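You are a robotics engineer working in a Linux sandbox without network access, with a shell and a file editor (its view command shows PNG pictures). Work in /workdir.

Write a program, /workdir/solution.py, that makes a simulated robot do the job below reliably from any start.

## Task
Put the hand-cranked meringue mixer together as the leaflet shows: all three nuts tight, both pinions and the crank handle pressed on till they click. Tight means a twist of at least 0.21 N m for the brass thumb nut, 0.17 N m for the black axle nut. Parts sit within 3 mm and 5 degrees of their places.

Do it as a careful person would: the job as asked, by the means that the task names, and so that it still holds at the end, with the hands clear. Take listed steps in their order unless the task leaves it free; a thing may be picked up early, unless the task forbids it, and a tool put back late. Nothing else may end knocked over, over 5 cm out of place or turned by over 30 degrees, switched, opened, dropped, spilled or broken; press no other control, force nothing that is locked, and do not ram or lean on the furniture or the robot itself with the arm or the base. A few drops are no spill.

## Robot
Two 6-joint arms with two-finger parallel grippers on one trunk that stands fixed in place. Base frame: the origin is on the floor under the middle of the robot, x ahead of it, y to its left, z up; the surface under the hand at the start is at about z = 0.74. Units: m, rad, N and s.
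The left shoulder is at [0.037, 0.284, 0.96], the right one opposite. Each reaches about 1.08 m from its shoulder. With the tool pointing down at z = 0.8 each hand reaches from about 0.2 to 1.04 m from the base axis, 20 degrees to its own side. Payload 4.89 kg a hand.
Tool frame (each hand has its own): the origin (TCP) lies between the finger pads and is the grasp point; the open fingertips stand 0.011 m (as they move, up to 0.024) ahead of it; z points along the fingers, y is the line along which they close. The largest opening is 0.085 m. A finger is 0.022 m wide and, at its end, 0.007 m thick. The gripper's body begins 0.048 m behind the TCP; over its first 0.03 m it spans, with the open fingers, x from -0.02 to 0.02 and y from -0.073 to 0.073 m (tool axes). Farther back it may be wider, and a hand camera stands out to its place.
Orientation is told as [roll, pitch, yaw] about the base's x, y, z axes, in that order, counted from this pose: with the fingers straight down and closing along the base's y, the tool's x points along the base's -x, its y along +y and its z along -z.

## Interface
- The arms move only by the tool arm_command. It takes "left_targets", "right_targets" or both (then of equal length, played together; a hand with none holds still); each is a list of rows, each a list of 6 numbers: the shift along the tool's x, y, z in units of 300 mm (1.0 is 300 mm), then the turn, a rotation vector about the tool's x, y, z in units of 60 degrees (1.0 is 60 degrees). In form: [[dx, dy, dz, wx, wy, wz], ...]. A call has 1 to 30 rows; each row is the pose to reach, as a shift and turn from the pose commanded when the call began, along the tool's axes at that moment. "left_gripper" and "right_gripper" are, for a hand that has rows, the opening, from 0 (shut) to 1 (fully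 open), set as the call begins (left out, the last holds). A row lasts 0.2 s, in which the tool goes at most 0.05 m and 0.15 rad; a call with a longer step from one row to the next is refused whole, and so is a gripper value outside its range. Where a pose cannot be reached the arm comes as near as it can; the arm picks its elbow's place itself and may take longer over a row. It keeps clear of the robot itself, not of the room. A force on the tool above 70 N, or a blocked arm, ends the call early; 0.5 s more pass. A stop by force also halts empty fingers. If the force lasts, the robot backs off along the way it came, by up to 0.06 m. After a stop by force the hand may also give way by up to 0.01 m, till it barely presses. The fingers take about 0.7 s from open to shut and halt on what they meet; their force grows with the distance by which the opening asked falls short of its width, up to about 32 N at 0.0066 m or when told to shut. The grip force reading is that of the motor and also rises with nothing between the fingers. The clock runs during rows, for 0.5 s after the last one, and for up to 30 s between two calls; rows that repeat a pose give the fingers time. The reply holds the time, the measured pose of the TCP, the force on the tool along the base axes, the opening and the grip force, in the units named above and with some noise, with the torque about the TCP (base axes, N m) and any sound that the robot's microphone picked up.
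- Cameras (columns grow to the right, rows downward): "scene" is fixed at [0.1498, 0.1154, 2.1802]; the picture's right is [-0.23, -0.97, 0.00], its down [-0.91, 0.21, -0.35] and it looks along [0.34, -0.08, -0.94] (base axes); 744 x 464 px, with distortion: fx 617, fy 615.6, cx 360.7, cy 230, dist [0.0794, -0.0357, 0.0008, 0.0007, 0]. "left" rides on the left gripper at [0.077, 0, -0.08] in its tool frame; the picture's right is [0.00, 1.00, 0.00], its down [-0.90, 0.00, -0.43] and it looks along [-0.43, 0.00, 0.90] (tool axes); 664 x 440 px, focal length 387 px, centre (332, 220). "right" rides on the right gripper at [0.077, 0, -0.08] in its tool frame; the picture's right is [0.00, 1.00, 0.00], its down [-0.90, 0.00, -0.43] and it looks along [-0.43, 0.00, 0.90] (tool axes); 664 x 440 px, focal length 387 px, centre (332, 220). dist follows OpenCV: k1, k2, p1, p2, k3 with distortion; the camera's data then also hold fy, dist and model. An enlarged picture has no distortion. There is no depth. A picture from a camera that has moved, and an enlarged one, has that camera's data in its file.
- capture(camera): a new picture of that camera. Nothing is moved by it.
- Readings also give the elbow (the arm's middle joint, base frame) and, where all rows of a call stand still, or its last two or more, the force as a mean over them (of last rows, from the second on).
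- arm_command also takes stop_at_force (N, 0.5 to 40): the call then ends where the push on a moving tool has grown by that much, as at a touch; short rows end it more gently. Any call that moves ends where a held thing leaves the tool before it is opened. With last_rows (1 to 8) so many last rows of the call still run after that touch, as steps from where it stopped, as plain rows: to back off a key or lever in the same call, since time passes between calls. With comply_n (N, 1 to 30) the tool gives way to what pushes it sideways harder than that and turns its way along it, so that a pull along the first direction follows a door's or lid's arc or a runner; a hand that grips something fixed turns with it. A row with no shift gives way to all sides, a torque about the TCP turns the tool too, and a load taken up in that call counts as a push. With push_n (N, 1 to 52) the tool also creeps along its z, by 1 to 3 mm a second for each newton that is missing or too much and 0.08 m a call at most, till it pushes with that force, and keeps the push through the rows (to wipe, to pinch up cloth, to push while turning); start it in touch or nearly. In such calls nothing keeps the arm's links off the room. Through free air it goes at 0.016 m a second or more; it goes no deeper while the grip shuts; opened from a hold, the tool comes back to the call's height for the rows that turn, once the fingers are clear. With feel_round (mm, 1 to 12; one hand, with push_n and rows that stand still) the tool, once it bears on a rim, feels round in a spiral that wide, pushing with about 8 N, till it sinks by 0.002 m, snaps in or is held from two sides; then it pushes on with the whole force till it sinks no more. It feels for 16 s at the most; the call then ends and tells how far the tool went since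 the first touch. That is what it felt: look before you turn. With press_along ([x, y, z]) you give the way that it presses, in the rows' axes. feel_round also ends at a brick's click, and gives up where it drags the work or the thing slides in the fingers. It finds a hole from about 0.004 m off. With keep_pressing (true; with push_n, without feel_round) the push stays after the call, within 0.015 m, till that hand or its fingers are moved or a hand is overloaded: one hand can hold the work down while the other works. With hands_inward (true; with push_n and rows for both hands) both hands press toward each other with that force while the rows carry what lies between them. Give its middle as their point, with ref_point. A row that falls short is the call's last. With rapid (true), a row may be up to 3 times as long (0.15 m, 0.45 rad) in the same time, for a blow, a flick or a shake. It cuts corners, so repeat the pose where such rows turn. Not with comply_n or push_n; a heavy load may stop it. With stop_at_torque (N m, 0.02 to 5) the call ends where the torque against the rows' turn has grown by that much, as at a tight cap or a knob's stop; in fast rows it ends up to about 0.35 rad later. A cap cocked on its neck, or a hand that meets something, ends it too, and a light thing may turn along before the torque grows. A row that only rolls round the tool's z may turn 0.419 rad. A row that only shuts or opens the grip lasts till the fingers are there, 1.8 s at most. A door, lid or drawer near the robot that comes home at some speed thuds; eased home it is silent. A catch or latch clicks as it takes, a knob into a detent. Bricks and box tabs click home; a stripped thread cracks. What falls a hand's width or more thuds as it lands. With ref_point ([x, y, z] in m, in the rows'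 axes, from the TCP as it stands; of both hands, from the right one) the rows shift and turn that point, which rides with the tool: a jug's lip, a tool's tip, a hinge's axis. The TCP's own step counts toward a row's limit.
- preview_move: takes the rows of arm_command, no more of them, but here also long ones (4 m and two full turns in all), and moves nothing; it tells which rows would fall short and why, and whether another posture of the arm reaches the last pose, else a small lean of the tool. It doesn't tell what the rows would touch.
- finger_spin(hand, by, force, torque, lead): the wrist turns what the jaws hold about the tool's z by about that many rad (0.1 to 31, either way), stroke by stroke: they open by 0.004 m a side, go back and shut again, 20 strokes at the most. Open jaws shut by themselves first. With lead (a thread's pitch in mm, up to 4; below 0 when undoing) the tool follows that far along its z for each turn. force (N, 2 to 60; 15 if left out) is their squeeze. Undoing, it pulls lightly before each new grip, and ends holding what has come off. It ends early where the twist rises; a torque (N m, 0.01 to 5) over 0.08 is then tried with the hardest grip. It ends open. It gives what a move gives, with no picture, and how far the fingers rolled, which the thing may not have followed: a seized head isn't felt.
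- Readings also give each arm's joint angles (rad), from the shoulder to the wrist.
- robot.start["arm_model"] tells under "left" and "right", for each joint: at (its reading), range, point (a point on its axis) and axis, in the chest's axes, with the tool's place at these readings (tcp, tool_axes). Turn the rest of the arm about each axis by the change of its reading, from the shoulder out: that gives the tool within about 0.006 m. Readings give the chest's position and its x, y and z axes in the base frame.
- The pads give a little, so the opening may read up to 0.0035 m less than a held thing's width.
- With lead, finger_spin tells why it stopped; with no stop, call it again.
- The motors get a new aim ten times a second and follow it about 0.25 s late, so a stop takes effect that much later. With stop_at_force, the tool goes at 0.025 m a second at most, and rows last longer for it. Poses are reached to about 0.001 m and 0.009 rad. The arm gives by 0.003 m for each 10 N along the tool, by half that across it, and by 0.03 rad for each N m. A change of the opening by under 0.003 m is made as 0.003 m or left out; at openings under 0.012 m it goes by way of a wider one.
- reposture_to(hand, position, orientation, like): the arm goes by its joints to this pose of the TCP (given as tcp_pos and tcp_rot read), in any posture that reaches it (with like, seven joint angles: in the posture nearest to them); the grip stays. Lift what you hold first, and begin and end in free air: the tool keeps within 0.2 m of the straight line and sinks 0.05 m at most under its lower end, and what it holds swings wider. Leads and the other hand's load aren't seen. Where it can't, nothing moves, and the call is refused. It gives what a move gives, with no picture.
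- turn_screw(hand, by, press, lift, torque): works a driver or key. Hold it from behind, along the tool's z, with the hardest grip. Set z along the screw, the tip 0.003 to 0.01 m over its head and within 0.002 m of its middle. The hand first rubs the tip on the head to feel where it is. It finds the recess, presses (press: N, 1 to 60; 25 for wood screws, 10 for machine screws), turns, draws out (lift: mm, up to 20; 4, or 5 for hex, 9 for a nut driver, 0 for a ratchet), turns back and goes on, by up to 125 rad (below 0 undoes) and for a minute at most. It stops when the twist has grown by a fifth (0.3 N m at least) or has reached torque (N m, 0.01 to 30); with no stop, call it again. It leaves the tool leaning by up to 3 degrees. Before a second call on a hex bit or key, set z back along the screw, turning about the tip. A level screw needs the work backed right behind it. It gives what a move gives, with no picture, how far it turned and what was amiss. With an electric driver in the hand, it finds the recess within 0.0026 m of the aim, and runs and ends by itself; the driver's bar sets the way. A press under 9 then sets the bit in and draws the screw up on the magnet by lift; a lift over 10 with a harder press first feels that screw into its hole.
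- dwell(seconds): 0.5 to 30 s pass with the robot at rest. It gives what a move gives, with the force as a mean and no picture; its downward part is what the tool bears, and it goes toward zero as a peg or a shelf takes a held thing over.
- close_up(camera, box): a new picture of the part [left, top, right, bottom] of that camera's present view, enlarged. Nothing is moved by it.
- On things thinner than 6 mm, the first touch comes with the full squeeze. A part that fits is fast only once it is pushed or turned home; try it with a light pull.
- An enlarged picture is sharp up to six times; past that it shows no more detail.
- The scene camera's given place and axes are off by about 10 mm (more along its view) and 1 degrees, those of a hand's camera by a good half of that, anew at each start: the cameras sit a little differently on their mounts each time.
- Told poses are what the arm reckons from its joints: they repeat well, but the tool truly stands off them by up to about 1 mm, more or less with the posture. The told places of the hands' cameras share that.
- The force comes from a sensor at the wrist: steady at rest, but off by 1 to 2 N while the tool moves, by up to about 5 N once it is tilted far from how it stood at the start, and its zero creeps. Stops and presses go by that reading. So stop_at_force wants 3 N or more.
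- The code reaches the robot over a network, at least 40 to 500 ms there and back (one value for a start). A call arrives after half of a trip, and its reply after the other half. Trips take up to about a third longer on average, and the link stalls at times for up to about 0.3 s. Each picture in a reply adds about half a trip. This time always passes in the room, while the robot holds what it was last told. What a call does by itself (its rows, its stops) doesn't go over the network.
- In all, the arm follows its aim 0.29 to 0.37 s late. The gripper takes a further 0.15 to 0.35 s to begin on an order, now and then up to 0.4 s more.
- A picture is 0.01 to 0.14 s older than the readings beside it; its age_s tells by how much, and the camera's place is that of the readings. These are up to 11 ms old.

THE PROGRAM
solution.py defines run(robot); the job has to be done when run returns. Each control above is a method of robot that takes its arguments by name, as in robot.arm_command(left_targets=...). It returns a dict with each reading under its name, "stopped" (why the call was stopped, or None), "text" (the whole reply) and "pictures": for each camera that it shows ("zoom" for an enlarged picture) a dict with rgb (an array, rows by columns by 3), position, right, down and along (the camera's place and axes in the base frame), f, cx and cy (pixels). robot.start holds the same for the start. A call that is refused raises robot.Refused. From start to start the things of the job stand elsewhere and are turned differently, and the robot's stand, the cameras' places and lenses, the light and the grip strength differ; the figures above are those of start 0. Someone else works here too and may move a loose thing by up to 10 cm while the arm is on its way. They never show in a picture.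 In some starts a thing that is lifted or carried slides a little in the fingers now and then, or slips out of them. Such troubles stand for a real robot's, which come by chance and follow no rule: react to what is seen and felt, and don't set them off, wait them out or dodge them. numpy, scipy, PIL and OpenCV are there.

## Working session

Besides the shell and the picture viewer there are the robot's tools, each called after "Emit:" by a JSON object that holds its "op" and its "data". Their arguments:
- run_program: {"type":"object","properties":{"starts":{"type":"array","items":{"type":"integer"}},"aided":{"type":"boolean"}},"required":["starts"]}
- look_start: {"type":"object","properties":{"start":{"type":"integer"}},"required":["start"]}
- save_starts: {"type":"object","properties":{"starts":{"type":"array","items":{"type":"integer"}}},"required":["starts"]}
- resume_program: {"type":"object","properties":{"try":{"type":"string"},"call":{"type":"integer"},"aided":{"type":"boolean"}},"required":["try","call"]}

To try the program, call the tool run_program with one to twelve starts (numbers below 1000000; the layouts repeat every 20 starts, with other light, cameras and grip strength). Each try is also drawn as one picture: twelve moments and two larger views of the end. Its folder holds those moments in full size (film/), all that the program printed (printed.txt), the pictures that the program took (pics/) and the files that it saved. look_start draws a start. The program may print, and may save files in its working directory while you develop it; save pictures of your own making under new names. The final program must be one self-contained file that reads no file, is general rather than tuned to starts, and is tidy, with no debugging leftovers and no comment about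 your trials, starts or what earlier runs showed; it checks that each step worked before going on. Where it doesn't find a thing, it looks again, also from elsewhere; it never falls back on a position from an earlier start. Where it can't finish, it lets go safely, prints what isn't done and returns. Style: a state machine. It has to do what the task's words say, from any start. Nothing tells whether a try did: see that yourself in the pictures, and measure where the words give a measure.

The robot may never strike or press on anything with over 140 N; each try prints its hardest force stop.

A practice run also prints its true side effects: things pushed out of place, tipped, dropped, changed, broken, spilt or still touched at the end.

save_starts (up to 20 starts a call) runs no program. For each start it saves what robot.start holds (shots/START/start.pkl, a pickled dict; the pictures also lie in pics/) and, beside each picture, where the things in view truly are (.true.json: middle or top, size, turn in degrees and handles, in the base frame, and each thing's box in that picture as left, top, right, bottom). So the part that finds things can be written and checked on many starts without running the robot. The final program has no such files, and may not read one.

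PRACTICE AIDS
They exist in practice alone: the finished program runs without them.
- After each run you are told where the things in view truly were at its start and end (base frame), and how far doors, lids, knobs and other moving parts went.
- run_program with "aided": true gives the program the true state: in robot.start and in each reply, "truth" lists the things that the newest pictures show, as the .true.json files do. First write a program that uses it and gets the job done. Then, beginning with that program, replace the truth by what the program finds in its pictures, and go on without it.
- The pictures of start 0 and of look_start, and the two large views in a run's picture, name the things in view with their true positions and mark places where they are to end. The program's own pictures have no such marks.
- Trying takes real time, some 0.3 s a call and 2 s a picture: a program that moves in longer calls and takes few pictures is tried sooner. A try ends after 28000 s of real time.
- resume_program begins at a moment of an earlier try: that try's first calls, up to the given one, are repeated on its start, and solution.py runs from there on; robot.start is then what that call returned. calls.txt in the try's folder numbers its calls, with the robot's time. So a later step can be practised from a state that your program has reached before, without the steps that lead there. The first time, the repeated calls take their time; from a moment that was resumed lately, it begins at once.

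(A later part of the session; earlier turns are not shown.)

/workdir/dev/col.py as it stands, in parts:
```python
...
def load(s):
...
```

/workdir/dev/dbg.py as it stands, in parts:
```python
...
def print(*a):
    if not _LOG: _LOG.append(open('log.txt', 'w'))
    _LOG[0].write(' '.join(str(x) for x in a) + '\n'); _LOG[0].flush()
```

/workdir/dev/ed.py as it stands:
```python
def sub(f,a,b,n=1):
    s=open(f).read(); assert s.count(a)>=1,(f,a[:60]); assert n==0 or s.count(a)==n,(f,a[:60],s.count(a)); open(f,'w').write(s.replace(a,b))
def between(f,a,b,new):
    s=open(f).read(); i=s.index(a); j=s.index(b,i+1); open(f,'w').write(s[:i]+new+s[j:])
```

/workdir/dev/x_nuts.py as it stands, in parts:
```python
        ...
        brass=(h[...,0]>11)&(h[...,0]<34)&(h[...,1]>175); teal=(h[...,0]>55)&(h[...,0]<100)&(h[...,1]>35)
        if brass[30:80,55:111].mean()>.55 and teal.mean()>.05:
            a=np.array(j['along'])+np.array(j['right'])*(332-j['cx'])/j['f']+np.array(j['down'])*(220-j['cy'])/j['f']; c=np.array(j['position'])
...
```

Emit:
{"op": "run_program", "data": {"starts": [93,95,96,97,99,102,110]}}

```text
start 93: the program ran to its end; ended at 1416 s after 468 calls; force stops 0; side effects: none; picture: runs/031_start93/film.png
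truly, at the start (base frame, m): beater stand middle [0.659, -0.06, 0.801], turned -94.0 degrees; bowl ring middle [0.645, 0.156, 0.757], turned 92.0 degrees; copper bowl middle [0.646, 0.297, 0.787], turned 92.0 degrees; bridge middle [0.794, 0.236, 0.786], turned -88.0 degrees; balloon beater middle [0.735, -0.237, 0.798], turned 1.0 degrees; balloon beater middle [0.834, -0.165, 0.789], turned -129.0 degrees; spacer middle [0.692, -0.348, 0.755], turned -127.0 degrees; big gear middle [0.596, -0.502, 0.761], turned -124.0 degrees; washer middle [0.74, -0.319, 0.759], turned 89.0 degrees; brass thumb nut middle [0.58, -0.369, 0.756], turned -5.0 degrees; pinion middle [0.676, -0.253, 0.755], turned 89.0 degrees; brass thumb nut middle [0.649, -0.3, 0.756], turned 90.0 degrees; pinion middle [0.788, -0.317, 0.755], turned 159.0 degrees; black axle nut middle [0.721, -0.483, 0.757], turned 171.0 degrees; crank handle middle [0.817, -0.463, 0.759], turned 107.0 degrees; drying board middle [0.713, 0.234, 0.749], turned -88.0 degrees
truly, at the end (base frame, m): beater stand middle [0.659, -0.06, 0.801], turned -94.0 degrees; bowl ring middle [0.659, -0.06, 0.764], turned 130.0 degrees; copper bowl middle [0.659, -0.059, 0.8], turned 115.0 degrees; bridge middle [0.674, -0.061, 0.87], turned -94.0 degrees; balloon beater middle [0.661, -0.035, 0.822], turned 2.0 degrees; balloon beater middle [0.657, -0.083, 0.822], turned -128.0 degrees; big gear middle [0.704, -0.063, 0.877], turned -92.0 degrees; brass thumb nut middle [0.653, -0.145, 0.857], turned 5.0 degrees; pinion middle [0.661, -0.035, 0.867], turned 7.0 degrees; brass thumb nut middle [0.665, 0.026, 0.857], turned 48.0 degrees; pinion middle [0.657, -0.083, 0.867], turned -96.0 degrees; black axle nut middle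 [0.704, -0.063, 0.897], turned -169.0 degrees; crank handle middle [0.735, -0.064, 0.899], turned -47.0 degrees
The mixer is assembled.

start 95: the program ran to its end; ended at 1537 s after 516 calls; force stops 0; side effects: none; picture: runs/031_start95/film.png
truly, at the start (base frame, m): beater stand middle [0.607, -0.063, 0.801], turned -92.0 degrees; bowl ring middle [0.588, 0.152, 0.757], turned 86.0 degrees; copper bowl middle [0.607, 0.314, 0.787], turned 46.0 degrees; bridge middle [0.744, 0.216, 0.786], turned -94.0 degrees; balloon beater middle [0.716, -0.377, 0.798], turned -39.0 degrees; balloon beater middle [0.803, -0.37, 0.798], turned 43.0 degrees; spacer middle [0.561, -0.363, 0.755], turned 15.0 degrees; big gear middle [0.54, -0.444, 0.763], turned 42.0 degrees; washer middle [0.695, -0.315, 0.759], turned 90.0 degrees; brass thumb nut middle [0.616, -0.341, 0.756], turned -21.0 degrees; pinion middle [0.764, -0.311, 0.755], turned -15.0 degrees; brass thumb nut middle [0.539, -0.275, 0.756], turned -129.0 degrees; pinion middle [0.64, -0.195, 0.751], turned 0.0 degrees; black axle nut middle [0.642, -0.499, 0.753], turned 74.0 degrees; crank handle middle [0.785, -0.477, 0.759], turned -162.0 degrees; drying board middle [0.663, 0.222, 0.749], turned -94.0 degrees
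truly, at the end (base frame, m): beater stand middle [0.607, -0.063, 0.801], turned -92.0 degrees; bowl ring middle [0.607, -0.063, 0.764], turned 122.0 degrees; copper bowl middle [0.608, -0.063, 0.8], turned 69.0 degrees; bridge middle [0.623, -0.063, 0.87], turned -92.0 degrees; balloon beater middle [0.608, -0.038, 0.822], turned -39.0 degrees; balloon beater middle [0.606, -0.087, 0.822], turned 44.0 degrees; big gear middle [0.653, -0.064, 0.877], turned -91.0 degrees; washer middle [0.653, -0.064, 0.887], turned 90.0 degrees; brass thumb nut middle [0.61, 0.023, 0.857], turned -56.0 degrees; pinion middle [0.606, -0.086, 0.867], turned 120.0 degrees; brass thumb nut middle [0.603, -0.149, 0.857], turned -147.0 degrees; pinion middle [0.608, -0.038, 0.867], turned -40.0 degrees; black axle nut middle [0.653, -0.064, 0.897], turned 50.0 degrees; crank handle middle [0.684, -0.065, 0.899], turned -67.0 degrees; drying board middle [0.67, -0.35, 0.761], turned -90.0 degrees; drying board middle [0.663, 0.222, 0.749], turned -94.0 degrees
Setback: the cap nut has moved.
Setback: the cap nut is not where it was.
The mixer is assembled.

start 96: the simulator could not run this start; take another

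start 97: the program ran to its end; ended at 1454 s after 465 calls; force stops 0; side effects: none; picture: runs/031_start97/film.png
truly, at the start (base frame, m): beater stand middle [0.558, 0.094, 0.801], turned -89.0 degrees; bowl ring middle [0.492, 0.294, 0.757], turned 120.0 degrees; copper bowl middle [0.476, 0.48, 0.787], turned 143.0 degrees; bridge middle [0.697, 0.19, 0.774], turned 88.0 degrees; balloon beater middle [0.57, -0.127, 0.798], turned 162.0 degrees; balloon beater middle [0.691, -0.014, 0.789], turned -91.0 degrees; spacer middle [0.518, -0.209, 0.755], turned 152.0 degrees; big gear middle [0.554, -0.353, 0.762], turned 70.0 degrees; washer middle [0.634, -0.179, 0.759], turned 85.0 degrees; brass thumb nut middle [0.628, -0.129, 0.756], turned -161.0 degrees; pinion middle [0.524, -0.048, 0.751], turned -6.0 degrees; brass thumb nut middle [0.473, -0.176, 0.756], turned -121.0 degrees; pinion middle [0.494, -0.111, 0.755], turned 68.0 degrees; black axle nut middle [0.596, -0.261, 0.757], turned -141.0 degrees; crank handle middle [0.647, -0.256, 0.759], turned -38.0 degrees; drying board middle [0.613, 0.367, 0.749], turned -88.0 degrees
truly, at the end (base frame, m): beater stand middle [0.558, 0.094, 0.801], turned -89.0 degrees; bowl ring middle [0.558, 0.095, 0.764], turned 75.0 degrees; copper bowl middle [0.557, 0.095, 0.8], turned 120.0 degrees; bridge middle [0.574, 0.094, 0.87], turned -89.0 degrees; balloon beater middle [0.557, 0.117, 0.822], turned 162.0 degrees; balloon beater middle [0.558, 0.071, 0.822], turned -91.0 degrees; big gear middle [0.603, 0.095, 0.877], turned -87.0 degrees; brass thumb nut middle [0.556, 0.18, 0.857], turned -150.0 degrees; pinion middle [0.558, 0.071, 0.867], turned -105.0 degrees;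 brass thumb nut middle [0.559, 0.008, 0.857], turned -132.0 degrees; pinion middle [0.557, 0.117, 0.867], turned 46.0 degrees; black axle nut middle [0.604, 0.095, 0.897], turned -125.0 degrees; crank handle middle [0.634, 0.096, 0.899], turned -66.0 degrees; drying board middle [0.613, 0.367, 0.749], turned -88.0 degrees; drying board middle [0.607, -0.211, 0.761], turned -95.0 degrees
The mixer is assembled.

start 99: the program ran to its end; ended at 1500 s after 465 calls; force stops 0; side effects: none; picture: runs/031_start99/film.png
truly, at the start (base frame, m): beater stand middle [0.611, 0.028, 0.801], turned -92.0 degrees; bowl ring middle [0.594, 0.217, 0.757], turned 173.0 degrees; copper bowl middle [0.521, 0.418, 0.787], turned 115.0 degrees; bridge middle [0.73, 0.296, 0.786], turned -93.0 degrees; balloon beater middle [0.765, -0.16, 0.798], turned 90.0 degrees; balloon beater middle [0.57, -0.275, 0.798], turned 124.0 degrees; spacer middle [0.752, -0.088, 0.746], turned 175.0 degrees; big gear middle [0.616, -0.367, 0.763], turned 2.0 degrees; washer middle [0.695, -0.215, 0.759], turned 90.0 degrees; brass thumb nut middle [0.701, -0.164, 0.756], turned -178.0 degrees; pinion middle [0.618, -0.115, 0.755], turned 9.0 degrees; brass thumb nut middle [0.565, -0.215, 0.756], turned 90.0 degrees; pinion middle [0.675, -0.253, 0.755], turned 78.0 degrees; black axle nut middle [0.813, -0.365, 0.757], turned 134.0 degrees; crank handle middle [0.716, -0.34, 0.759], turned 66.0 degrees; drying board middle [0.67, -0.25, 0.761], turned -90.0 degrees
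truly, at the end (base frame, m): beater stand middle [0.611, 0.028, 0.801], turned -92.0 degrees; bowl ring middle [0.611, 0.028, 0.764], turned -142.0 degrees; copper bowl middle [0.611, 0.029, 0.8], turned 137.0 degrees; bridge middle [0.627, 0.026, 0.87], turned -92.0 degrees; balloon beater middle [0.612, 0.05, 0.822], turned 89.0 degrees; balloon beater middle [0.611, 0.004, 0.822], turned 124.0 degrees; spacer middle [0.657, 0.026, 0.856], turned -95.0 degrees; big gear middle [0.657, 0.025, 0.877], turned -91.0 degrees; washer middle [0.657, 0.025, 0.887], turned 90.0 degrees; brass thumb nut middle [0.614, 0.114, 0.857], turned 141.0 degrees; pinion middle [0.611, 0.004, 0.867], turned 86.0 degrees; brass thumb nut middle [0.607, -0.058, 0.857], turned 5.0 degrees; pinion middle [0.612, 0.05, 0.867], turned 45.0 degrees; black axle nut middle [0.657, 0.025, 0.897], turned 106.0 degrees; crank handle middle [0.688, 0.025, 0.899], turned -36.0 degrees; drying board middle [0.649, 0.299, 0.749], turned -93.0 degrees
Setback: no clear way for the right hand to [0.612 0.005 0.911].
The mixer is assembled.

start 102: the program ran to its end; ended at 1723 s after 513 calls; force stops 0; side effects: none; picture: runs/031_start102/film.png
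truly, at the start (base frame, m): beater stand middle [0.655, -0.12, 0.801], turned -90.0 degrees; bowl ring middle [0.643, 0.064, 0.757], turned -82.0 degrees; copper bowl middle [0.591, 0.264, 0.787], turned -63.0 degrees; bridge middle [0.772, 0.176, 0.786], turned -86.0 degrees; balloon beater middle [0.518, -0.344, 0.759], turned 89.0 degrees; balloon beater middle [0.79, -0.424, 0.798], turned -142.0 degrees; spacer middle [0.858, -0.38, 0.755], turned -17.0 degrees; big gear middle [0.579, -0.499, 0.763], turned -153.0 degrees; washer middle [0.745, -0.365, 0.759], turned 90.0 degrees; brass thumb nut middle [0.768, -0.225, 0.747], turned -104.0 degrees; pinion middle [0.837, -0.241, 0.746], turned 177.0 degrees; brass thumb nut middle [0.63, -0.263, 0.756], turned 87.0 degrees; pinion middle [0.708, -0.414, 0.755], turned 148.0 degrees; black axle nut middle [0.874, -0.439, 0.753], turned 144.0 degrees; crank handle middle [0.838, -0.535, 0.759], turned -154.0 degrees; drying board middle [0.72, -0.4, 0.761], turned -90.0 degrees
truly, at the end (base frame, m): beater stand middle [0.655, -0.12, 0.801], turned -90.0 degrees; bowl ring middle [0.656, -0.12, 0.764], turned -127.0 degrees; copper bowl middle [0.654, -0.12, 0.8], turned -70.0 degrees; bridge middle [0.671, -0.12, 0.87], turned -90.0 degrees; balloon beater middle [0.655, -0.144, 0.822], turned 52.0 degrees; balloon beater middle [0.655, -0.097, 0.822], turned -142.0 degrees; spacer middle [0.701, -0.12, 0.856], turned -33.0 degrees; big gear middle [0.701, -0.12, 0.877], turned -89.0 degrees; washer middle [0.701, -0.12, 0.887], turned 89.0 degrees; brass thumb nut middle [0.655, -0.206, 0.857], turned -175.0 degrees; pinion middle [0.655, -0.097, 0.867], turned 87.0 degrees; brass thumb nut middle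 [0.655, -0.034, 0.857], turned 137.0 degrees; pinion middle [0.655, -0.144, 0.867], turned -145.0 degrees; black axle nut middle [0.701, -0.12, 0.897], turned 137.0 degrees; crank handle middle [0.732, -0.12, 0.899], turned -76.0 degrees
Setback: the bowl has moved.
Setback: the bowl is not where it was.
The mixer is assembled.

start 110: the program ran to its end; ended at 1418 s after 448 calls; force stops 0; side effects: none; picture: runs/031_start110/film.png
truly, at the start (base frame, m): beater stand middle [0.555, -0.12, 0.801], turned -90.0 degrees; bowl ring middle [0.528, 0.109, 0.757], turned 89.0 degrees; copper bowl middle [0.502, 0.275, 0.787], turned 149.0 degrees; bridge middle [0.683, 0.124, 0.786], turned -102.0 degrees; balloon beater middle [0.731, -0.284, 0.798], turned 88.0 degrees; balloon beater middle [0.715, -0.409, 0.798], turned 89.0 degrees; spacer middle [0.585, -0.378, 0.755], turned -102.0 degrees; big gear middle [0.506, -0.545, 0.763], turned 37.0 degrees; washer middle [0.646, -0.377, 0.759], turned 89.0 degrees; brass thumb nut middle [0.495, -0.33, 0.756], turned 53.0 degrees; pinion middle [0.569, -0.329, 0.755], turned -94.0 degrees; brass thumb nut middle [0.592, -0.281, 0.756], turned -5.0 degrees; pinion middle [0.557, -0.43, 0.755], turned 103.0 degrees; black axle nut middle [0.608, -0.473, 0.757], turned 7.0 degrees; crank handle middle [0.375, -0.413, 0.75], turned -169.0 degrees; drying board middle [0.599, 0.183, 0.749], turned -91.0 degrees
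truly, at the end (base frame, m): beater stand middle [0.555, -0.12, 0.801], turned -90.0 degrees; bowl ring middle [0.555, -0.12, 0.764], turned 134.0 degrees; copper bowl middle [0.554, -0.12, 0.8], turned 125.0 degrees; bridge middle [0.57, -0.12, 0.87], turned -90.0 degrees; balloon beater middle [0.555, -0.144, 0.822], turned 87.0 degrees; balloon beater middle [0.554, -0.096, 0.822], turned 89.0 degrees; big gear middle [0.6, -0.12, 0.877], turned -89.0 degrees; washer middle [0.601, -0.12, 0.887], turned 88.0 degrees; brass thumb nut middle [0.555, -0.034, 0.857], turned 36.0 degrees; pinion middle [0.554, -0.096, 0.867], turned -78.0 degrees; brass thumb nut middle [0.555, -0.206, 0.857], turned -99.0 degrees; pinion middle [0.555, -0.144, 0.867], turned 148.0 degrees; black axle nut middle [0.6, -0.12, 0.897], turned -5.0 degrees; crank handle middle [0.631, -0.12, 0.899], turned 165.0 degrees; drying board middle [0.62, -0.412, 0.761], turned -91.0 degrees; drying board middle [0.599, 0.183, 0.749], turned -91.0 degrees
The mixer is assembled.
```

```bash
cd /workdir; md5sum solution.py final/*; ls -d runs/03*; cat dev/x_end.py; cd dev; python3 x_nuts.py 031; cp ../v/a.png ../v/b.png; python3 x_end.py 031
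```

```text
2b83ec0e38d4ce2d5c7545f81dbdbdef  solution.py
70321f2b04f11368dfebf4b255a1e7f6  final/solution_027.py
2b83ec0e38d4ce2d5c7545f81dbdbdef  final/solution_031.py
runs/030_start77
runs/031_start102
runs/031_start110
runs/031_start93
runs/031_start95
runs/031_start96
runs/031_start97
runs/031_start99
import sys,glob,cv2,numpy as np
rows=[]
for d in sorted(glob.glob(f'/workdir/runs/{sys.argv[1]}_start*')):
    film=cv2.imread(sorted(glob.glob(d+'/film/*.png'))[-1])
    z=sorted(glob.glob(d+'/pics/*_zoom.png'),key=lambda p:int(p.split('/')[-1].split('_')[0]))
    ims=[film]+[cv2.imread(p)[::-1,::-1] for p in (z[-5],z[-2])]
    ims=[cv2.resize(np.clip(i*1.35,0,255).astype(np.uint8),(330,214),interpolation=cv2.INTER_AREA) for i in ims]
    cv2.putText(ims[0],d.split('_')[-1],(4,16),0,.55,(0,255,255),2)
    rows.append(np.hstack(ims))
rows+= [rows[0]*0]*(len(rows)%2)
cv2.imwrite('/workdir/v/a.png',np.vstack([np.hstack(rows[k:k+2]) for k in range(0,len(rows),2)]))Traceback (most recent call last):
  File "/workdir/dev/x_end.py", line 4, in <module>
    film=cv2.imread(sorted(glob.glob(d+'/film/*.png'))[-1])
                    ~~~~~~~~~~~~~~~~~~~~~~~~~~~~~~~~~~^^^^
IndexError: list index out of range
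```

View /workdir/v/a.png

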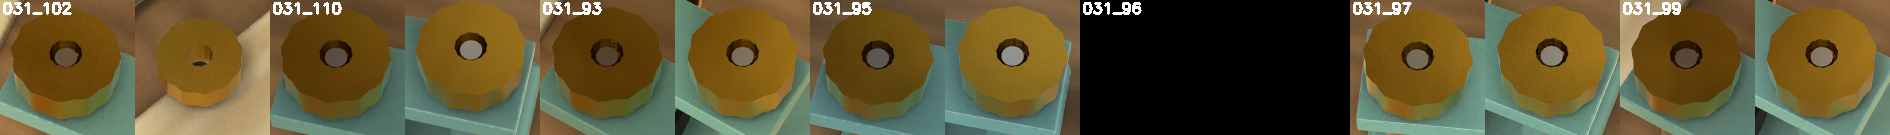

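View /workdir/v/b.png

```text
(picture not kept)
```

```bash
cd /workdir; ls -la runs/031_start96 runs/031_start96/* | head -20; for f in runs/031_start96/*.txt; do echo "== $f"; tail -5 $f | cut -c1-250; done; cd dev
python3 - <<'E'
from ed import *
sub('x_end.py',"    film=cv2.imread","    if not glob.glob(d+'/film/*.png'): continue\n    film=cv2.imread")
sub('x_nuts.py',"teal.mean()>.05:","teal.mean()>.05 and j['position'][2]<1.06:")
E
python3 - <<'E'
import glob,json,cv2,numpy as np
d='/workdir/runs/031_start102'
for p in sorted(glob.glob(d+'/pics/*_zoom.png'),key=lambda p:int(p.split('/')[-1].split('_')[0])):
    j=json.load(open(p[:-3]+'json'))
    im=cv2.imread(p); h=cv2.cvtColor(cv2.resize(im,(166,110)),cv2.COLOR_BGR2HSV).astype(int)
    brass=(h[...,0]>11)&(h[...,0]<34)&(h[...,1]>175); teal=(h[...,0]>55)&(h[...,0]<100)&(h[...,1]>35)
    if brass[30:80,55:111].mean()>.55: print(p.split('/')[-1],np.round(j['position'],3),round(teal.mean(),2))
E
python3 x_end.py 031
```

```text
-rw-r--r-- 1 agent agent      0 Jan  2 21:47 runs/031_start96/printed.txt
-rw-r--r-- 1 agent agent 113019 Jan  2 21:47 runs/031_start96/solution.py

runs/031_start96:
total 128
drwxr-xr-x   4 agent agent   4096 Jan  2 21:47 .
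drwxr-xr-x 104 agent agent   4096 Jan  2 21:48 ..
drwxr-xr-x   2 agent agent   4096 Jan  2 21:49 .link
drwxr-xr-x   2 agent agent   4096 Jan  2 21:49 pics
-rw-r--r--   1 agent agent      0 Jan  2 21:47 printed.txt
-rw-r--r--   1 agent agent 113019 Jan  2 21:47 solution.py

runs/031_start96/pics:
total 9576
drwxr-xr-x 2 agent agent   4096 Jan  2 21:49 .
drwxr-xr-x 4 agent agent   4096 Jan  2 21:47 ..
-rw-r--r-- 1 agent agent    197 Jan  1  1970 000_left.json
-rw-r--r-- 1 agent agent 450230 Jan  1  1970 000_left.png
-rw-r--r-- 1 agent agent    196 Jan  1  1970 000_right.json
-rw-r--r-- 1 agent agent 448922 Jan  1  1970 000_right.png
== runs/031_start96/printed.txt
209_zoom.png [ 0.686 -0.129  1.001] 0.0
211_zoom.png [ 0.683 -0.316  1.001] 0.0
214_zoom.png [ 0.728 -0.29   0.892] 0.0
220_zoom.png [ 0.728 -0.291  0.876] 0.0
223_zoom.png [ 0.578 -0.205  0.981] 0.18
229_zoom.png [ 0.579 -0.206  0.968] 0.21
235_zoom.png [ 0.576 -0.205  1.008] 0.26
250_zoom.png [ 0.583 -0.24   1.002] 0.34
253_zoom.png [ 0.545 -0.354  1.009] 0.06
255_zoom.png [ 0.548 -0.168  1.008] 0.03
259_zoom.png [ 0.61  -0.188  0.901] 0.0
265_zoom.png [ 0.608 -0.188  0.887] 0.0
268_zoom.png [ 0.579 -0.035  0.983] 0.19
275_zoom.png [ 0.578 -0.034  1.011] 0.28
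289_zoom.png [ 0.582 -0.066  1.   ] 0.24
```

View /workdir/v/a.png

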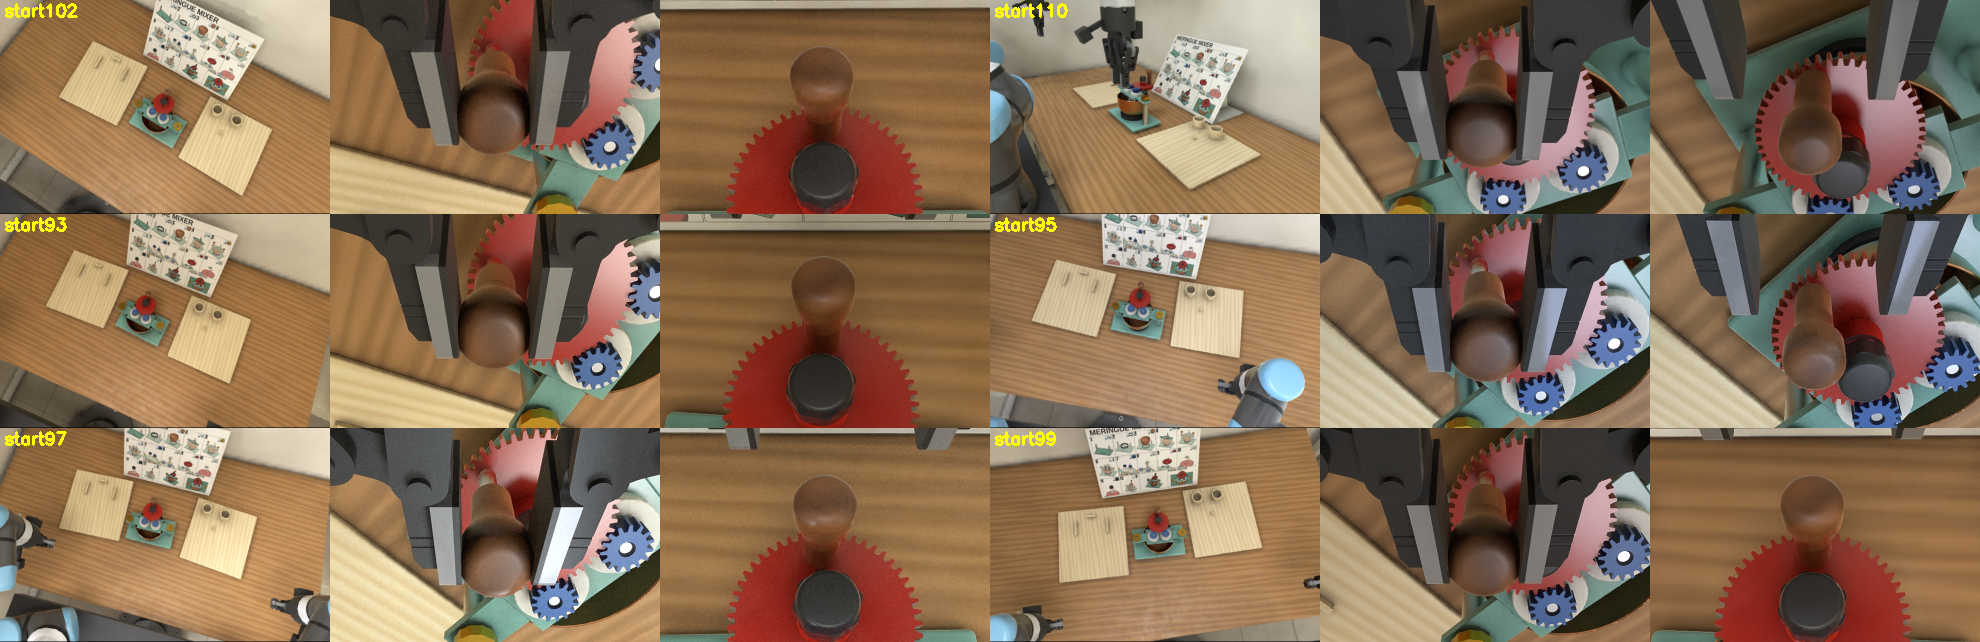

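```bash
cd /workdir/dev; sed -i "s/teal.mean()>.05 and j\['position'\]\[2\]<1.06:/teal.mean()>.1:/" x_nuts.py; python3 x_nuts.py 031; ls ../runs/031_start96/pics | grep -c png; tail -3 ../runs/031_start110/calls.txt | cut -c1-400; ls ../runs/031_start110 ../runs/031_start110/film; grep -n -A6 '^def parking' ../solution.py; for s in 93 95 97 99 102 110; do echo $s $(grep -c finger_spin ../runs/031_start$s/calls.txt) $(grep -c 'torque asked' ../runs/031_start$s/calls.txt) $(grep -ci 'snap' ../runs/031_start$s/calls.txt); done
```

```text
21
446 1411.7 s close_up
447 1417.0 s arm_command
448 1418.4 s arm_command
../runs/031_start110:
calls.txt
film
film.png
pics
printed.txt
solution.py

../runs/031_start110/film:
00_0s.png
01_25s.png
02_61s.png
03_121s.png
04_154s.png
05_202s.png
06_298s.png
07_493s.png
08_721s.png
09_894s.png
10_1241s.png
11_1418s.png
1284:def parking(hand):
1285-    return Pose([0.36, hand.side * 0.4, 1.02], tool_axes())
1286-
1287-
1288-class Obstacles:
1289-    """The things that one arm has to keep clear of."""
1290-
93 9 0 0
95 9 0 0
97 9 0 0
99 9 0 0
102 9 0 0
110 9 0 0
```

View /workdir/v/a.png

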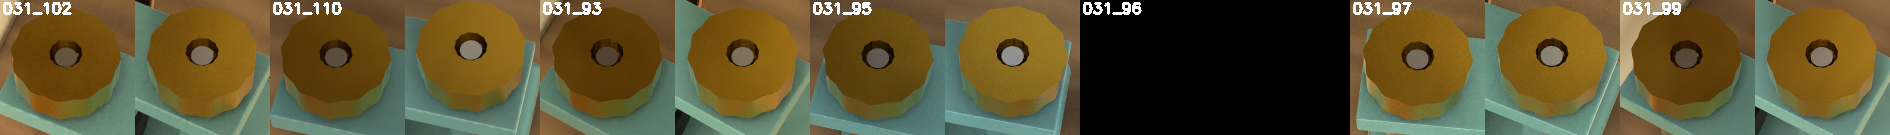

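View /workdir/runs/031_start110/film.png

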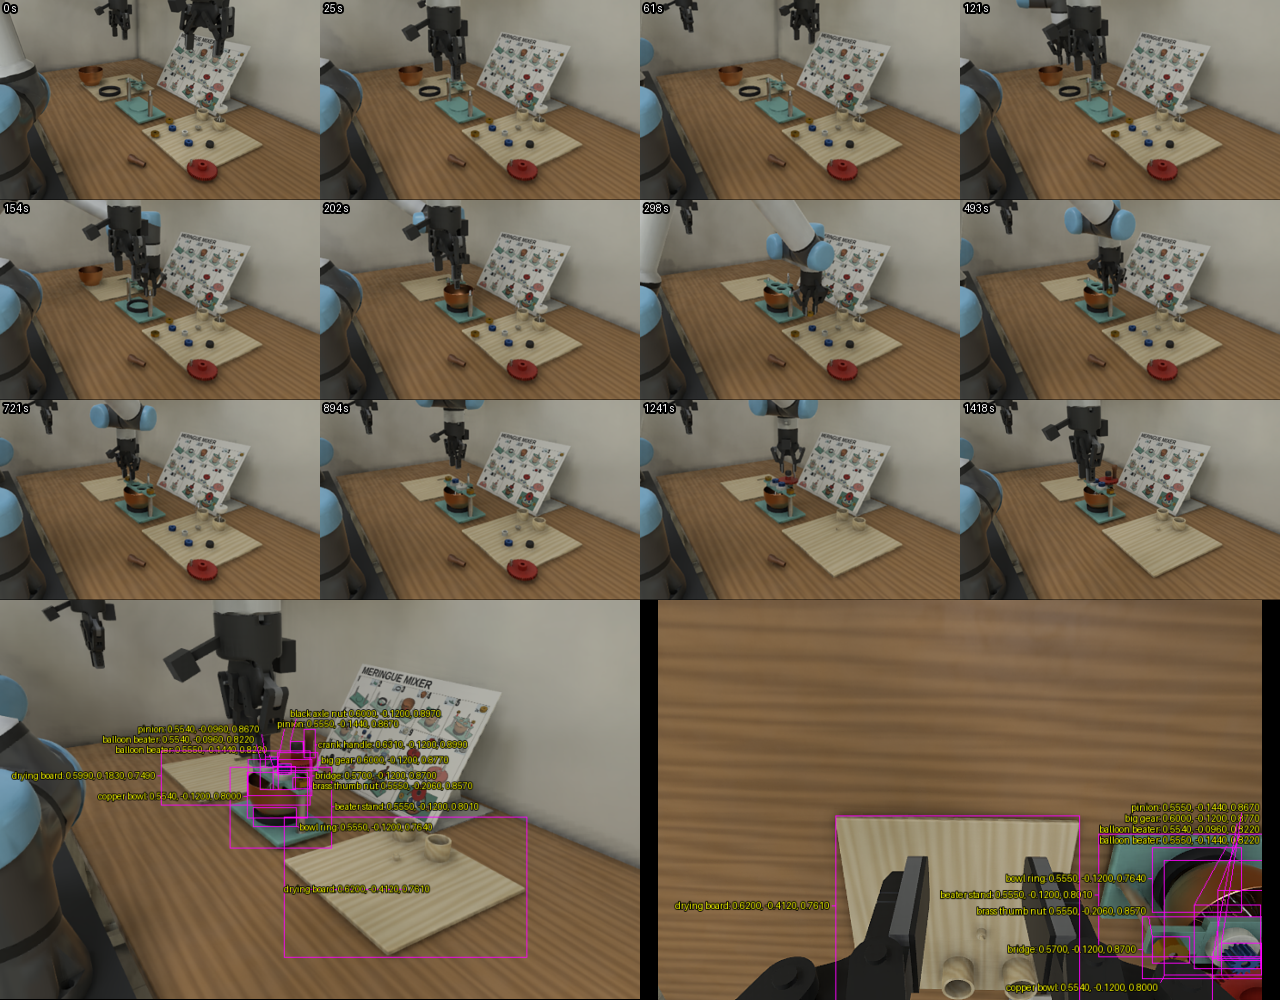

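```bash
cd /workdir; md5sum solution.py; df -h /workdir | tail -1; free -g | head -2
```

```text
2b83ec0e38d4ce2d5c7545f81dbdbdef  solution.py
/dev/vda        252G   11G   71G  13% /
               total        used        free      shared  buff/cache   available
Mem:               3           0           3           0           0           3
```

Emit:
{"op": "run_program", "data": {"starts": [98,100,101,103,104,105,116]}}

```text
start 98: the program ran to its end; ended at 1666 s after 579 calls; force stops 0; side effects: none; picture: runs/032_start98/film.png
truly, at the start (base frame, m): beater stand middle [0.605, -0.02, 0.801], turned -90.0 degrees; bowl ring middle [0.6, 0.185, 0.757], turned 90.0 degrees; copper bowl middle [0.529, 0.373, 0.787], turned 91.0 degrees; bridge middle [0.753, 0.129, 0.779], turned -76.0 degrees; balloon beater middle [0.714, -0.118, 0.789], turned 111.0 degrees; balloon beater middle [0.701, -0.205, 0.798], turned 19.0 degrees; spacer middle [0.57, -0.313, 0.755], turned 116.0 degrees; big gear middle [0.607, -0.411, 0.763], turned -18.0 degrees; washer middle [0.695, -0.265, 0.759], turned 90.0 degrees; brass thumb nut middle [0.679, -0.315, 0.756], turned -140.0 degrees; pinion middle [0.794, -0.12, 0.746], turned -166.0 degrees; brass thumb nut middle [0.549, -0.254, 0.756], turned 56.0 degrees; pinion middle [0.639, -0.238, 0.755], turned -167.0 degrees; black axle nut middle [0.811, -0.39, 0.757], turned 22.0 degrees; crank handle middle [0.79, -0.43, 0.759], turned 178.0 degrees; drying board middle [0.67, 0.26, 0.749], turned -90.0 degrees
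truly, at the end (base frame, m): beater stand middle [0.605, -0.02, 0.801], turned -90.0 degrees; bowl ring middle [0.605, -0.02, 0.764], turned 45.0 degrees; copper bowl middle [0.605, -0.021, 0.8], turned 68.0 degrees; bridge middle [0.621, -0.02, 0.87], turned -90.0 degrees; balloon beater middle [0.605, -0.045, 0.822], turned 110.0 degrees; balloon beater middle [0.606, 0.004, 0.822], turned 18.0 degrees; big gear middle [0.651, -0.02, 0.877], turned -87.0 degrees; brass thumb nut middle [0.605, -0.106, 0.857], turned -174.0 degrees; pinion middle [0.605, -0.045, 0.867], turned -82.0 degrees; brass thumb nut middle [0.605, 0.066, 0.857], turned 24.0 degrees; pinion middle [0.606, 0.004, 0.867], turned -167.0 degrees; black axle nut middle [0.651, -0.02, 0.897], turned -78.0 degrees; crank handle middle [0.682, -0.018, 0.899], turned -76.0 degrees; drying board middle [0.67, -0.3, 0.761], turned -90.0 degrees; drying board middle [0.67, 0.26, 0.749], turned -90.0 degrees
Setback: the pinion slipped out of the fingers.
Setback: the fingers did not shut on the pinion as they should.
Setback: the pinion is not where it was.
The mixer is assembled.

start 100: the program ran to its end; ended at 1837 s after 548 calls; force stops 0; side effects: none; picture: runs/032_start100/film.png
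truly, at the start (base frame, m): beater stand middle [0.611, 0.022, 0.801], turned -87.0 degrees; bowl ring middle [0.532, 0.221, 0.757], turned 41.0 degrees; copper bowl middle [0.583, 0.423, 0.787], turned -81.0 degrees; bridge middle [0.74, 0.299, 0.786], turned -93.0 degrees; balloon beater middle [0.765, -0.16, 0.798], turned 90.0 degrees; balloon beater middle [0.765, -0.245, 0.798], turned 90.0 degrees; spacer middle [0.572, -0.272, 0.755], turned 166.0 degrees; big gear middle [0.607, -0.372, 0.763], turned -147.0 degrees; washer middle [0.695, -0.215, 0.759], turned 90.0 degrees; brass thumb nut middle [0.68, -0.262, 0.756], turned -36.0 degrees; pinion middle [0.518, -0.171, 0.751], turned 160.0 degrees; brass thumb nut middle [0.735, -0.061, 0.747], turned -23.0 degrees; pinion middle [0.556, -0.219, 0.755], turned 102.0 degrees; black axle nut middle [0.771, -0.43, 0.748], turned 165.0 degrees; crank handle middle [0.696, -0.351, 0.759], turned -146.0 degrees; drying board middle [0.67, -0.25, 0.761], turned -90.0 degrees
truly, at the end (base frame, m): beater stand middle [0.611, 0.022, 0.801], turned -87.0 degrees; bowl ring middle [0.612, 0.021, 0.764], turned 17.0 degrees; copper bowl middle [0.613, 0.021, 0.8], turned -104.0 degrees; bridge middle [0.627, 0.023, 0.87], turned -87.0 degrees; balloon beater middle [0.613, -0.002, 0.822], turned 91.0 degrees; balloon beater middle [0.61, 0.046, 0.822], turned 90.0 degrees; big gear middle [0.657, 0.024, 0.877], turned -85.0 degrees; brass thumb nut middle [0.607, 0.107, 0.857], turned -69.0 degrees; pinion middle [0.613, -0.002, 0.867], turned -150.0 degrees; brass thumb nut middle [0.616, -0.064, 0.857], turned -85.0 degrees; pinion middle [0.61, 0.046, 0.867], turned 102.0 degrees; black axle nut middle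 [0.657, 0.024, 0.897], turned -79.0 degrees; crank handle middle [0.688, 0.027, 0.899], turned -22.0 degrees; drying board middle [0.659, 0.304, 0.749], turned -93.0 degrees; drying board middle [0.67, -0.251, 0.761], turned -90.0 degrees
Setback: the washer slipped out of the fingers.
The mixer is assembled.

start 101: the program ran to its end; ended at 1532 s after 529 calls; force stops 0; side effects: none; picture: runs/032_start101/film.png
truly, at the start (base frame, m): beater stand middle [0.616, -0.068, 0.801], turned -88.0 degrees; bowl ring middle [0.592, 0.135, 0.757], turned 91.0 degrees; copper bowl middle [0.56, 0.342, 0.787], turned 72.0 degrees; bridge middle [0.758, 0.135, 0.785], turned 96.0 degrees; balloon beater middle [0.705, -0.253, 0.798], turned -119.0 degrees; balloon beater middle [0.553, -0.228, 0.798], turned -88.0 degrees; spacer middle [0.751, -0.18, 0.746], turned 63.0 degrees; big gear middle [0.825, -0.389, 0.761], turned 70.0 degrees; washer middle [0.695, -0.315, 0.759], turned 90.0 degrees; brass thumb nut middle [0.518, -0.293, 0.752], turned -147.0 degrees; pinion middle [0.608, -0.283, 0.755], turned -139.0 degrees; brass thumb nut middle [0.545, -0.346, 0.756], turned -174.0 degrees; pinion middle [0.614, -0.342, 0.755], turned -4.0 degrees; black axle nut middle [0.607, -0.474, 0.757], turned 109.0 degrees; crank handle middle [0.735, -0.443, 0.759], turned -36.0 degrees; drying board middle [0.67, -0.35, 0.761], turned -90.0 degrees
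truly, at the end (base frame, m): beater stand middle [0.616, -0.068, 0.801], turned -88.0 degrees; bowl ring middle [0.616, -0.068, 0.764], turned 68.0 degrees; copper bowl middle [0.617, -0.069, 0.8], turned 49.0 degrees; bridge middle [0.633, -0.068, 0.87], turned -88.0 degrees; balloon beater middle [0.617, -0.092, 0.822], turned -122.0 degrees; balloon beater middle [0.617, -0.044, 0.822], turned -87.0 degrees; big gear middle [0.663, -0.066, 0.877], turned -86.0 degrees; brass thumb nut middle [0.614, 0.018, 0.857], turned -176.0 degrees; pinion middle [0.617, -0.044, 0.867], turned -138.0 degrees; brass thumb nut middle [0.619, -0.154, 0.857], turned 172.0 degrees; pinion middle [0.617, -0.092, 0.867], turned 46.0 degrees; black axle nut middle [0.663, -0.067, 0.897], turned 99.0 degrees; crank handle middle [0.694, -0.064, 0.899], turned -66.0 degrees; drying board middle [0.67, -0.35, 0.761], turned -90.0 degrees; drying board middle [0.66, 0.211, 0.749], turned -89.0 degrees
Setback: the bridge slipped out of the fingers.
The mixer is assembled.

start 103: the program ran to its end; ended at 1519 s after 523 calls; force stops 0; side effects: none; picture: runs/032_start103/film.png
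truly, at the start (base frame, m): beater stand middle [0.565, -0.021, 0.801], turned -91.0 degrees; bowl ring middle [0.468, 0.171, 0.756], turned 3.0 degrees; copper bowl middle [0.432, 0.346, 0.784], turned -73.0 degrees; bridge middle [0.721, 0.28, 0.785], turned 0.0 degrees; balloon beater middle [0.687, -0.169, 0.798], turned -93.0 degrees; balloon beater middle [0.589, -0.325, 0.798], turned -123.0 degrees; spacer middle [0.679, -0.108, 0.746], turned -21.0 degrees; big gear middle [0.481, -0.426, 0.763], turned -106.0 degrees; washer middle [0.645, -0.265, 0.759], turned 90.0 degrees; brass thumb nut middle [0.578, -0.231, 0.756], turned 42.0 degrees; pinion middle [0.467, -0.166, 0.751], turned -119.0 degrees; brass thumb nut middle [0.49, -0.287, 0.756], turned 14.0 degrees; pinion middle [0.654, -0.323, 0.755], turned -56.0 degrees; black axle nut middle [0.773, -0.436, 0.753], turned 45.0 degrees; crank handle middle [0.654, -0.47, 0.75], turned -83.0 degrees; drying board middle [0.62, -0.3, 0.761], turned -90.0 degrees
truly, at the end (base frame, m): beater stand middle [0.565, -0.021, 0.801], turned -91.0 degrees; bowl ring middle [0.565, -0.022, 0.764], turned 23.0 degrees; copper bowl middle [0.565, -0.022, 0.8], turned -52.0 degrees; bridge middle [0.582, -0.021, 0.87], turned -91.0 degrees; balloon beater middle [0.566, 0.003, 0.822], turned -93.0 degrees; balloon beater middle [0.565, -0.045, 0.822], turned -123.0 degrees; big gear middle [0.611, -0.022, 0.877], turned -90.0 degrees; brass thumb nut middle [0.564, -0.107, 0.857], turned 47.0 degrees; pinion middle [0.565, -0.045, 0.867], turned -80.0 degrees; brass thumb nut middle [0.567, 0.065, 0.857], turned -11.0 degrees; pinion middle [0.566, 0.003, 0.867], turned -72.0 degrees; black axle nut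 middle [0.612, -0.022, 0.897], turned -34.0 degrees; crank handle middle [0.642, -0.022, 0.899], turned 157.0 degrees; drying board middle [0.6, 0.28, 0.749], turned -87.0 degrees; drying board middle [0.62, -0.3, 0.761], turned -90.0 degrees
Setback: the cap nut has moved.
Setback: the cap nut is not where it was.
The mixer is assembled.

start 104: the program ran to its end; ended at 1738 s after 578 calls; force stops 0; side effects: none; picture: runs/032_start104/film.png
truly, at the start (base frame, m): beater stand middle [0.557, -0.015, 0.801], turned -89.0 degrees; bowl ring middle [0.55, 0.185, 0.757], turned 90.0 degrees; copper bowl middle [0.513, 0.364, 0.787], turned -126.0 degrees; bridge middle [0.708, 0.217, 0.787], turned 76.0 degrees; balloon beater middle [0.67, -0.112, 0.789], turned 44.0 degrees; balloon beater middle [0.609, -0.323, 0.798], turned -19.0 degrees; spacer middle [0.595, -0.174, 0.755], turned -164.0 degrees; big gear middle [0.472, -0.393, 0.763], turned -87.0 degrees; washer middle [0.624, -0.27, 0.759], turned 92.0 degrees; brass thumb nut middle [0.524, -0.176, 0.756], turned -27.0 degrees; pinion middle [0.664, -0.283, 0.755], turned 111.0 degrees; brass thumb nut middle [0.508, -0.325, 0.756], turned -174.0 degrees; pinion middle [0.703, -0.259, 0.755], turned -180.0 degrees; black axle nut middle [0.738, -0.436, 0.757], turned -66.0 degrees; crank handle middle [0.667, -0.422, 0.759], turned 178.0 degrees; drying board middle [0.62, 0.26, 0.749], turned -90.0 degrees
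truly, at the end (base frame, m): beater stand middle [0.557, -0.015, 0.801], turned -89.0 degrees; bowl ring middle [0.557, -0.015, 0.764], turned 152.0 degrees; copper bowl middle [0.557, -0.014, 0.8], turned -149.0 degrees; bridge middle [0.574, -0.015, 0.87], turned -89.0 degrees; balloon beater middle [0.557, -0.038, 0.822], turned 43.0 degrees; balloon beater middle [0.557, 0.01, 0.822], turned -15.0 degrees; spacer middle [0.603, -0.014, 0.856], turned -148.0 degrees; big gear middle [0.603, -0.014, 0.877], turned -79.0 degrees; washer middle [0.603, -0.014, 0.887], turned 107.0 degrees; brass thumb nut middle [0.559, -0.101, 0.857], turned -61.0 degrees; pinion middle [0.557, 0.01, 0.867], turned 141.0 degrees; brass thumb nut middle [0.556, 0.071, 0.857], turned 160.0 degrees; pinion middle [0.557, -0.038, 0.867], turned 150.0 degrees; black axle nut middle [0.604, -0.014, 0.897], turned -80.0 degrees; crank handle middle [0.634, -0.008, 0.899], turned -36.0 degrees; drying board middle [0.6, -0.306, 0.761], turned -88.0 degrees
Setback: the bowl has moved.
Setback: the bowl is not where it was.
Setback: the thumb nut slipped out of the fingers.
The mixer is assembled.

start 105: the program ran to its end; ended at 1702 s after 511 calls; force stops 0; side effects: none; picture: runs/032_start105/film.png
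truly, at the start (base frame, m): beater stand middle [0.632, -0.014, 0.801], turned -86.0 degrees; bowl ring middle [0.548, 0.213, 0.757], turned 53.0 degrees; copper bowl middle [0.578, 0.39, 0.787], turned 149.0 degrees; bridge middle [0.74, 0.274, 0.786], turned -86.0 degrees; balloon beater middle [0.765, -0.21, 0.798], turned 90.0 degrees; balloon beater middle [0.765, -0.295, 0.798], turned 90.0 degrees; spacer middle [0.679, -0.141, 0.75], turned -2.0 degrees; big gear middle [0.526, -0.439, 0.762], turned -81.0 degrees; washer middle [0.695, -0.265, 0.759], turned 90.0 degrees; brass thumb nut middle [0.519, -0.216, 0.753], turned 58.0 degrees; pinion middle [0.597, -0.166, 0.755], turned 90.0 degrees; brass thumb nut middle [0.707, -0.215, 0.756], turned -167.0 degrees; pinion middle [0.524, -0.147, 0.746], turned 167.0 degrees; black axle nut middle [0.599, -0.449, 0.753], turned 10.0 degrees; crank handle middle [0.705, -0.374, 0.759], turned -129.0 degrees; drying board middle [0.67, -0.3, 0.761], turned -90.0 degrees
truly, at the end (base frame, m): beater stand middle [0.632, -0.014, 0.801], turned -86.0 degrees; bowl ring middle [0.633, -0.014, 0.764], turned 30.0 degrees; copper bowl middle [0.632, -0.014, 0.8], turned 126.0 degrees; bridge middle [0.649, -0.013, 0.87], turned -86.0 degrees; balloon beater middle [0.634, -0.037, 0.822], turned 91.0 degrees; balloon beater middle [0.631, 0.011, 0.822], turned 90.0 degrees; big gear middle [0.678, -0.011, 0.877], turned -86.0 degrees; brass thumb nut middle [0.627, 0.072, 0.857], turned 28.0 degrees; pinion middle [0.634, -0.037, 0.867], turned 120.0 degrees; brass thumb nut middle [0.638, -0.1, 0.857], turned -176.0 degrees; pinion middle [0.631, 0.011, 0.867], turned -118.0 degrees; black axle nut middle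 [0.679, -0.011, 0.897], turned 92.0 degrees; crank handle middle [0.709, -0.009, 0.899], turned 1.0 degrees; drying board middle [0.67, -0.3, 0.761], turned -90.0 degrees; drying board middle [0.66, 0.268, 0.749], turned -86.0 degrees
The mixer is assembled.

start 116: the program ran to its end; ended at 1948 s after 601 calls; force stops 0; side effects: none; picture: runs/032_start116/film.png
truly, at the start (base frame, m): beater stand middle [0.605, 0.03, 0.801], turned -90.0 degrees; bowl ring middle [0.546, 0.225, 0.757], turned 152.0 degrees; copper bowl middle [0.588, 0.44, 0.787], turned 101.0 degrees; bridge middle [0.725, 0.302, 0.786], turned -93.0 degrees; balloon beater middle [0.779, -0.043, 0.759], turned 8.0 degrees; balloon beater middle [0.802, -0.238, 0.798], turned -142.0 degrees; spacer middle [0.603, -0.164, 0.755], turned 123.0 degrees; big gear middle [0.588, -0.381, 0.763], turned -143.0 degrees; washer middle [0.695, -0.215, 0.759], turned 90.0 degrees; brass thumb nut middle [0.623, -0.257, 0.756], turned 39.0 degrees; pinion middle [0.705, -0.075, 0.746], turned 153.0 degrees; brass thumb nut middle [0.612, -0.121, 0.756], turned -10.0 degrees; pinion middle [0.704, -0.261, 0.755], turned 12.0 degrees; black axle nut middle [0.774, -0.399, 0.753], turned 19.0 degrees; crank handle middle [0.871, -0.402, 0.75], turned -60.0 degrees; drying board middle [0.67, -0.25, 0.761], turned -90.0 degrees
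truly, at the end (base frame, m): beater stand middle [0.605, 0.03, 0.801], turned -90.0 degrees; bowl ring middle [0.605, 0.031, 0.764], turned 107.0 degrees; copper bowl middle [0.605, 0.031, 0.8], turned 123.0 degrees; bridge middle [0.621, 0.03, 0.87], turned -90.0 degrees; balloon beater middle [0.605, 0.005, 0.822], turned -19.0 degrees; balloon beater middle [0.605, 0.054, 0.822], turned -143.0 degrees; spacer middle [0.651, 0.029, 0.856], turned 111.0 degrees; big gear middle [0.651, 0.03, 0.877], turned -88.0 degrees; brass thumb nut middle [0.605, -0.056, 0.857], turned 20.0 degrees; pinion middle [0.605, 0.054, 0.867], turned 34.0 degrees; brass thumb nut middle [0.605, 0.116, 0.857], turned 94.0 degrees; pinion middle [0.605, 0.005, 0.867], turned 88.0 degrees; black axle nut middle [0.651, 0.03, 0.897], turned 100.0 degrees; crank handle middle [0.682, 0.03, 0.899], turned 68.0 degrees; drying board middle [0.644, 0.306, 0.749], turned -93.0 degrees; drying board middle [0.67, -0.25, 0.761], turned -90.0 degrees
Setback: the bridge slipped out of the fingers.
Setback: the gear slipped out of the fingers.
The mixer is assembled.
```

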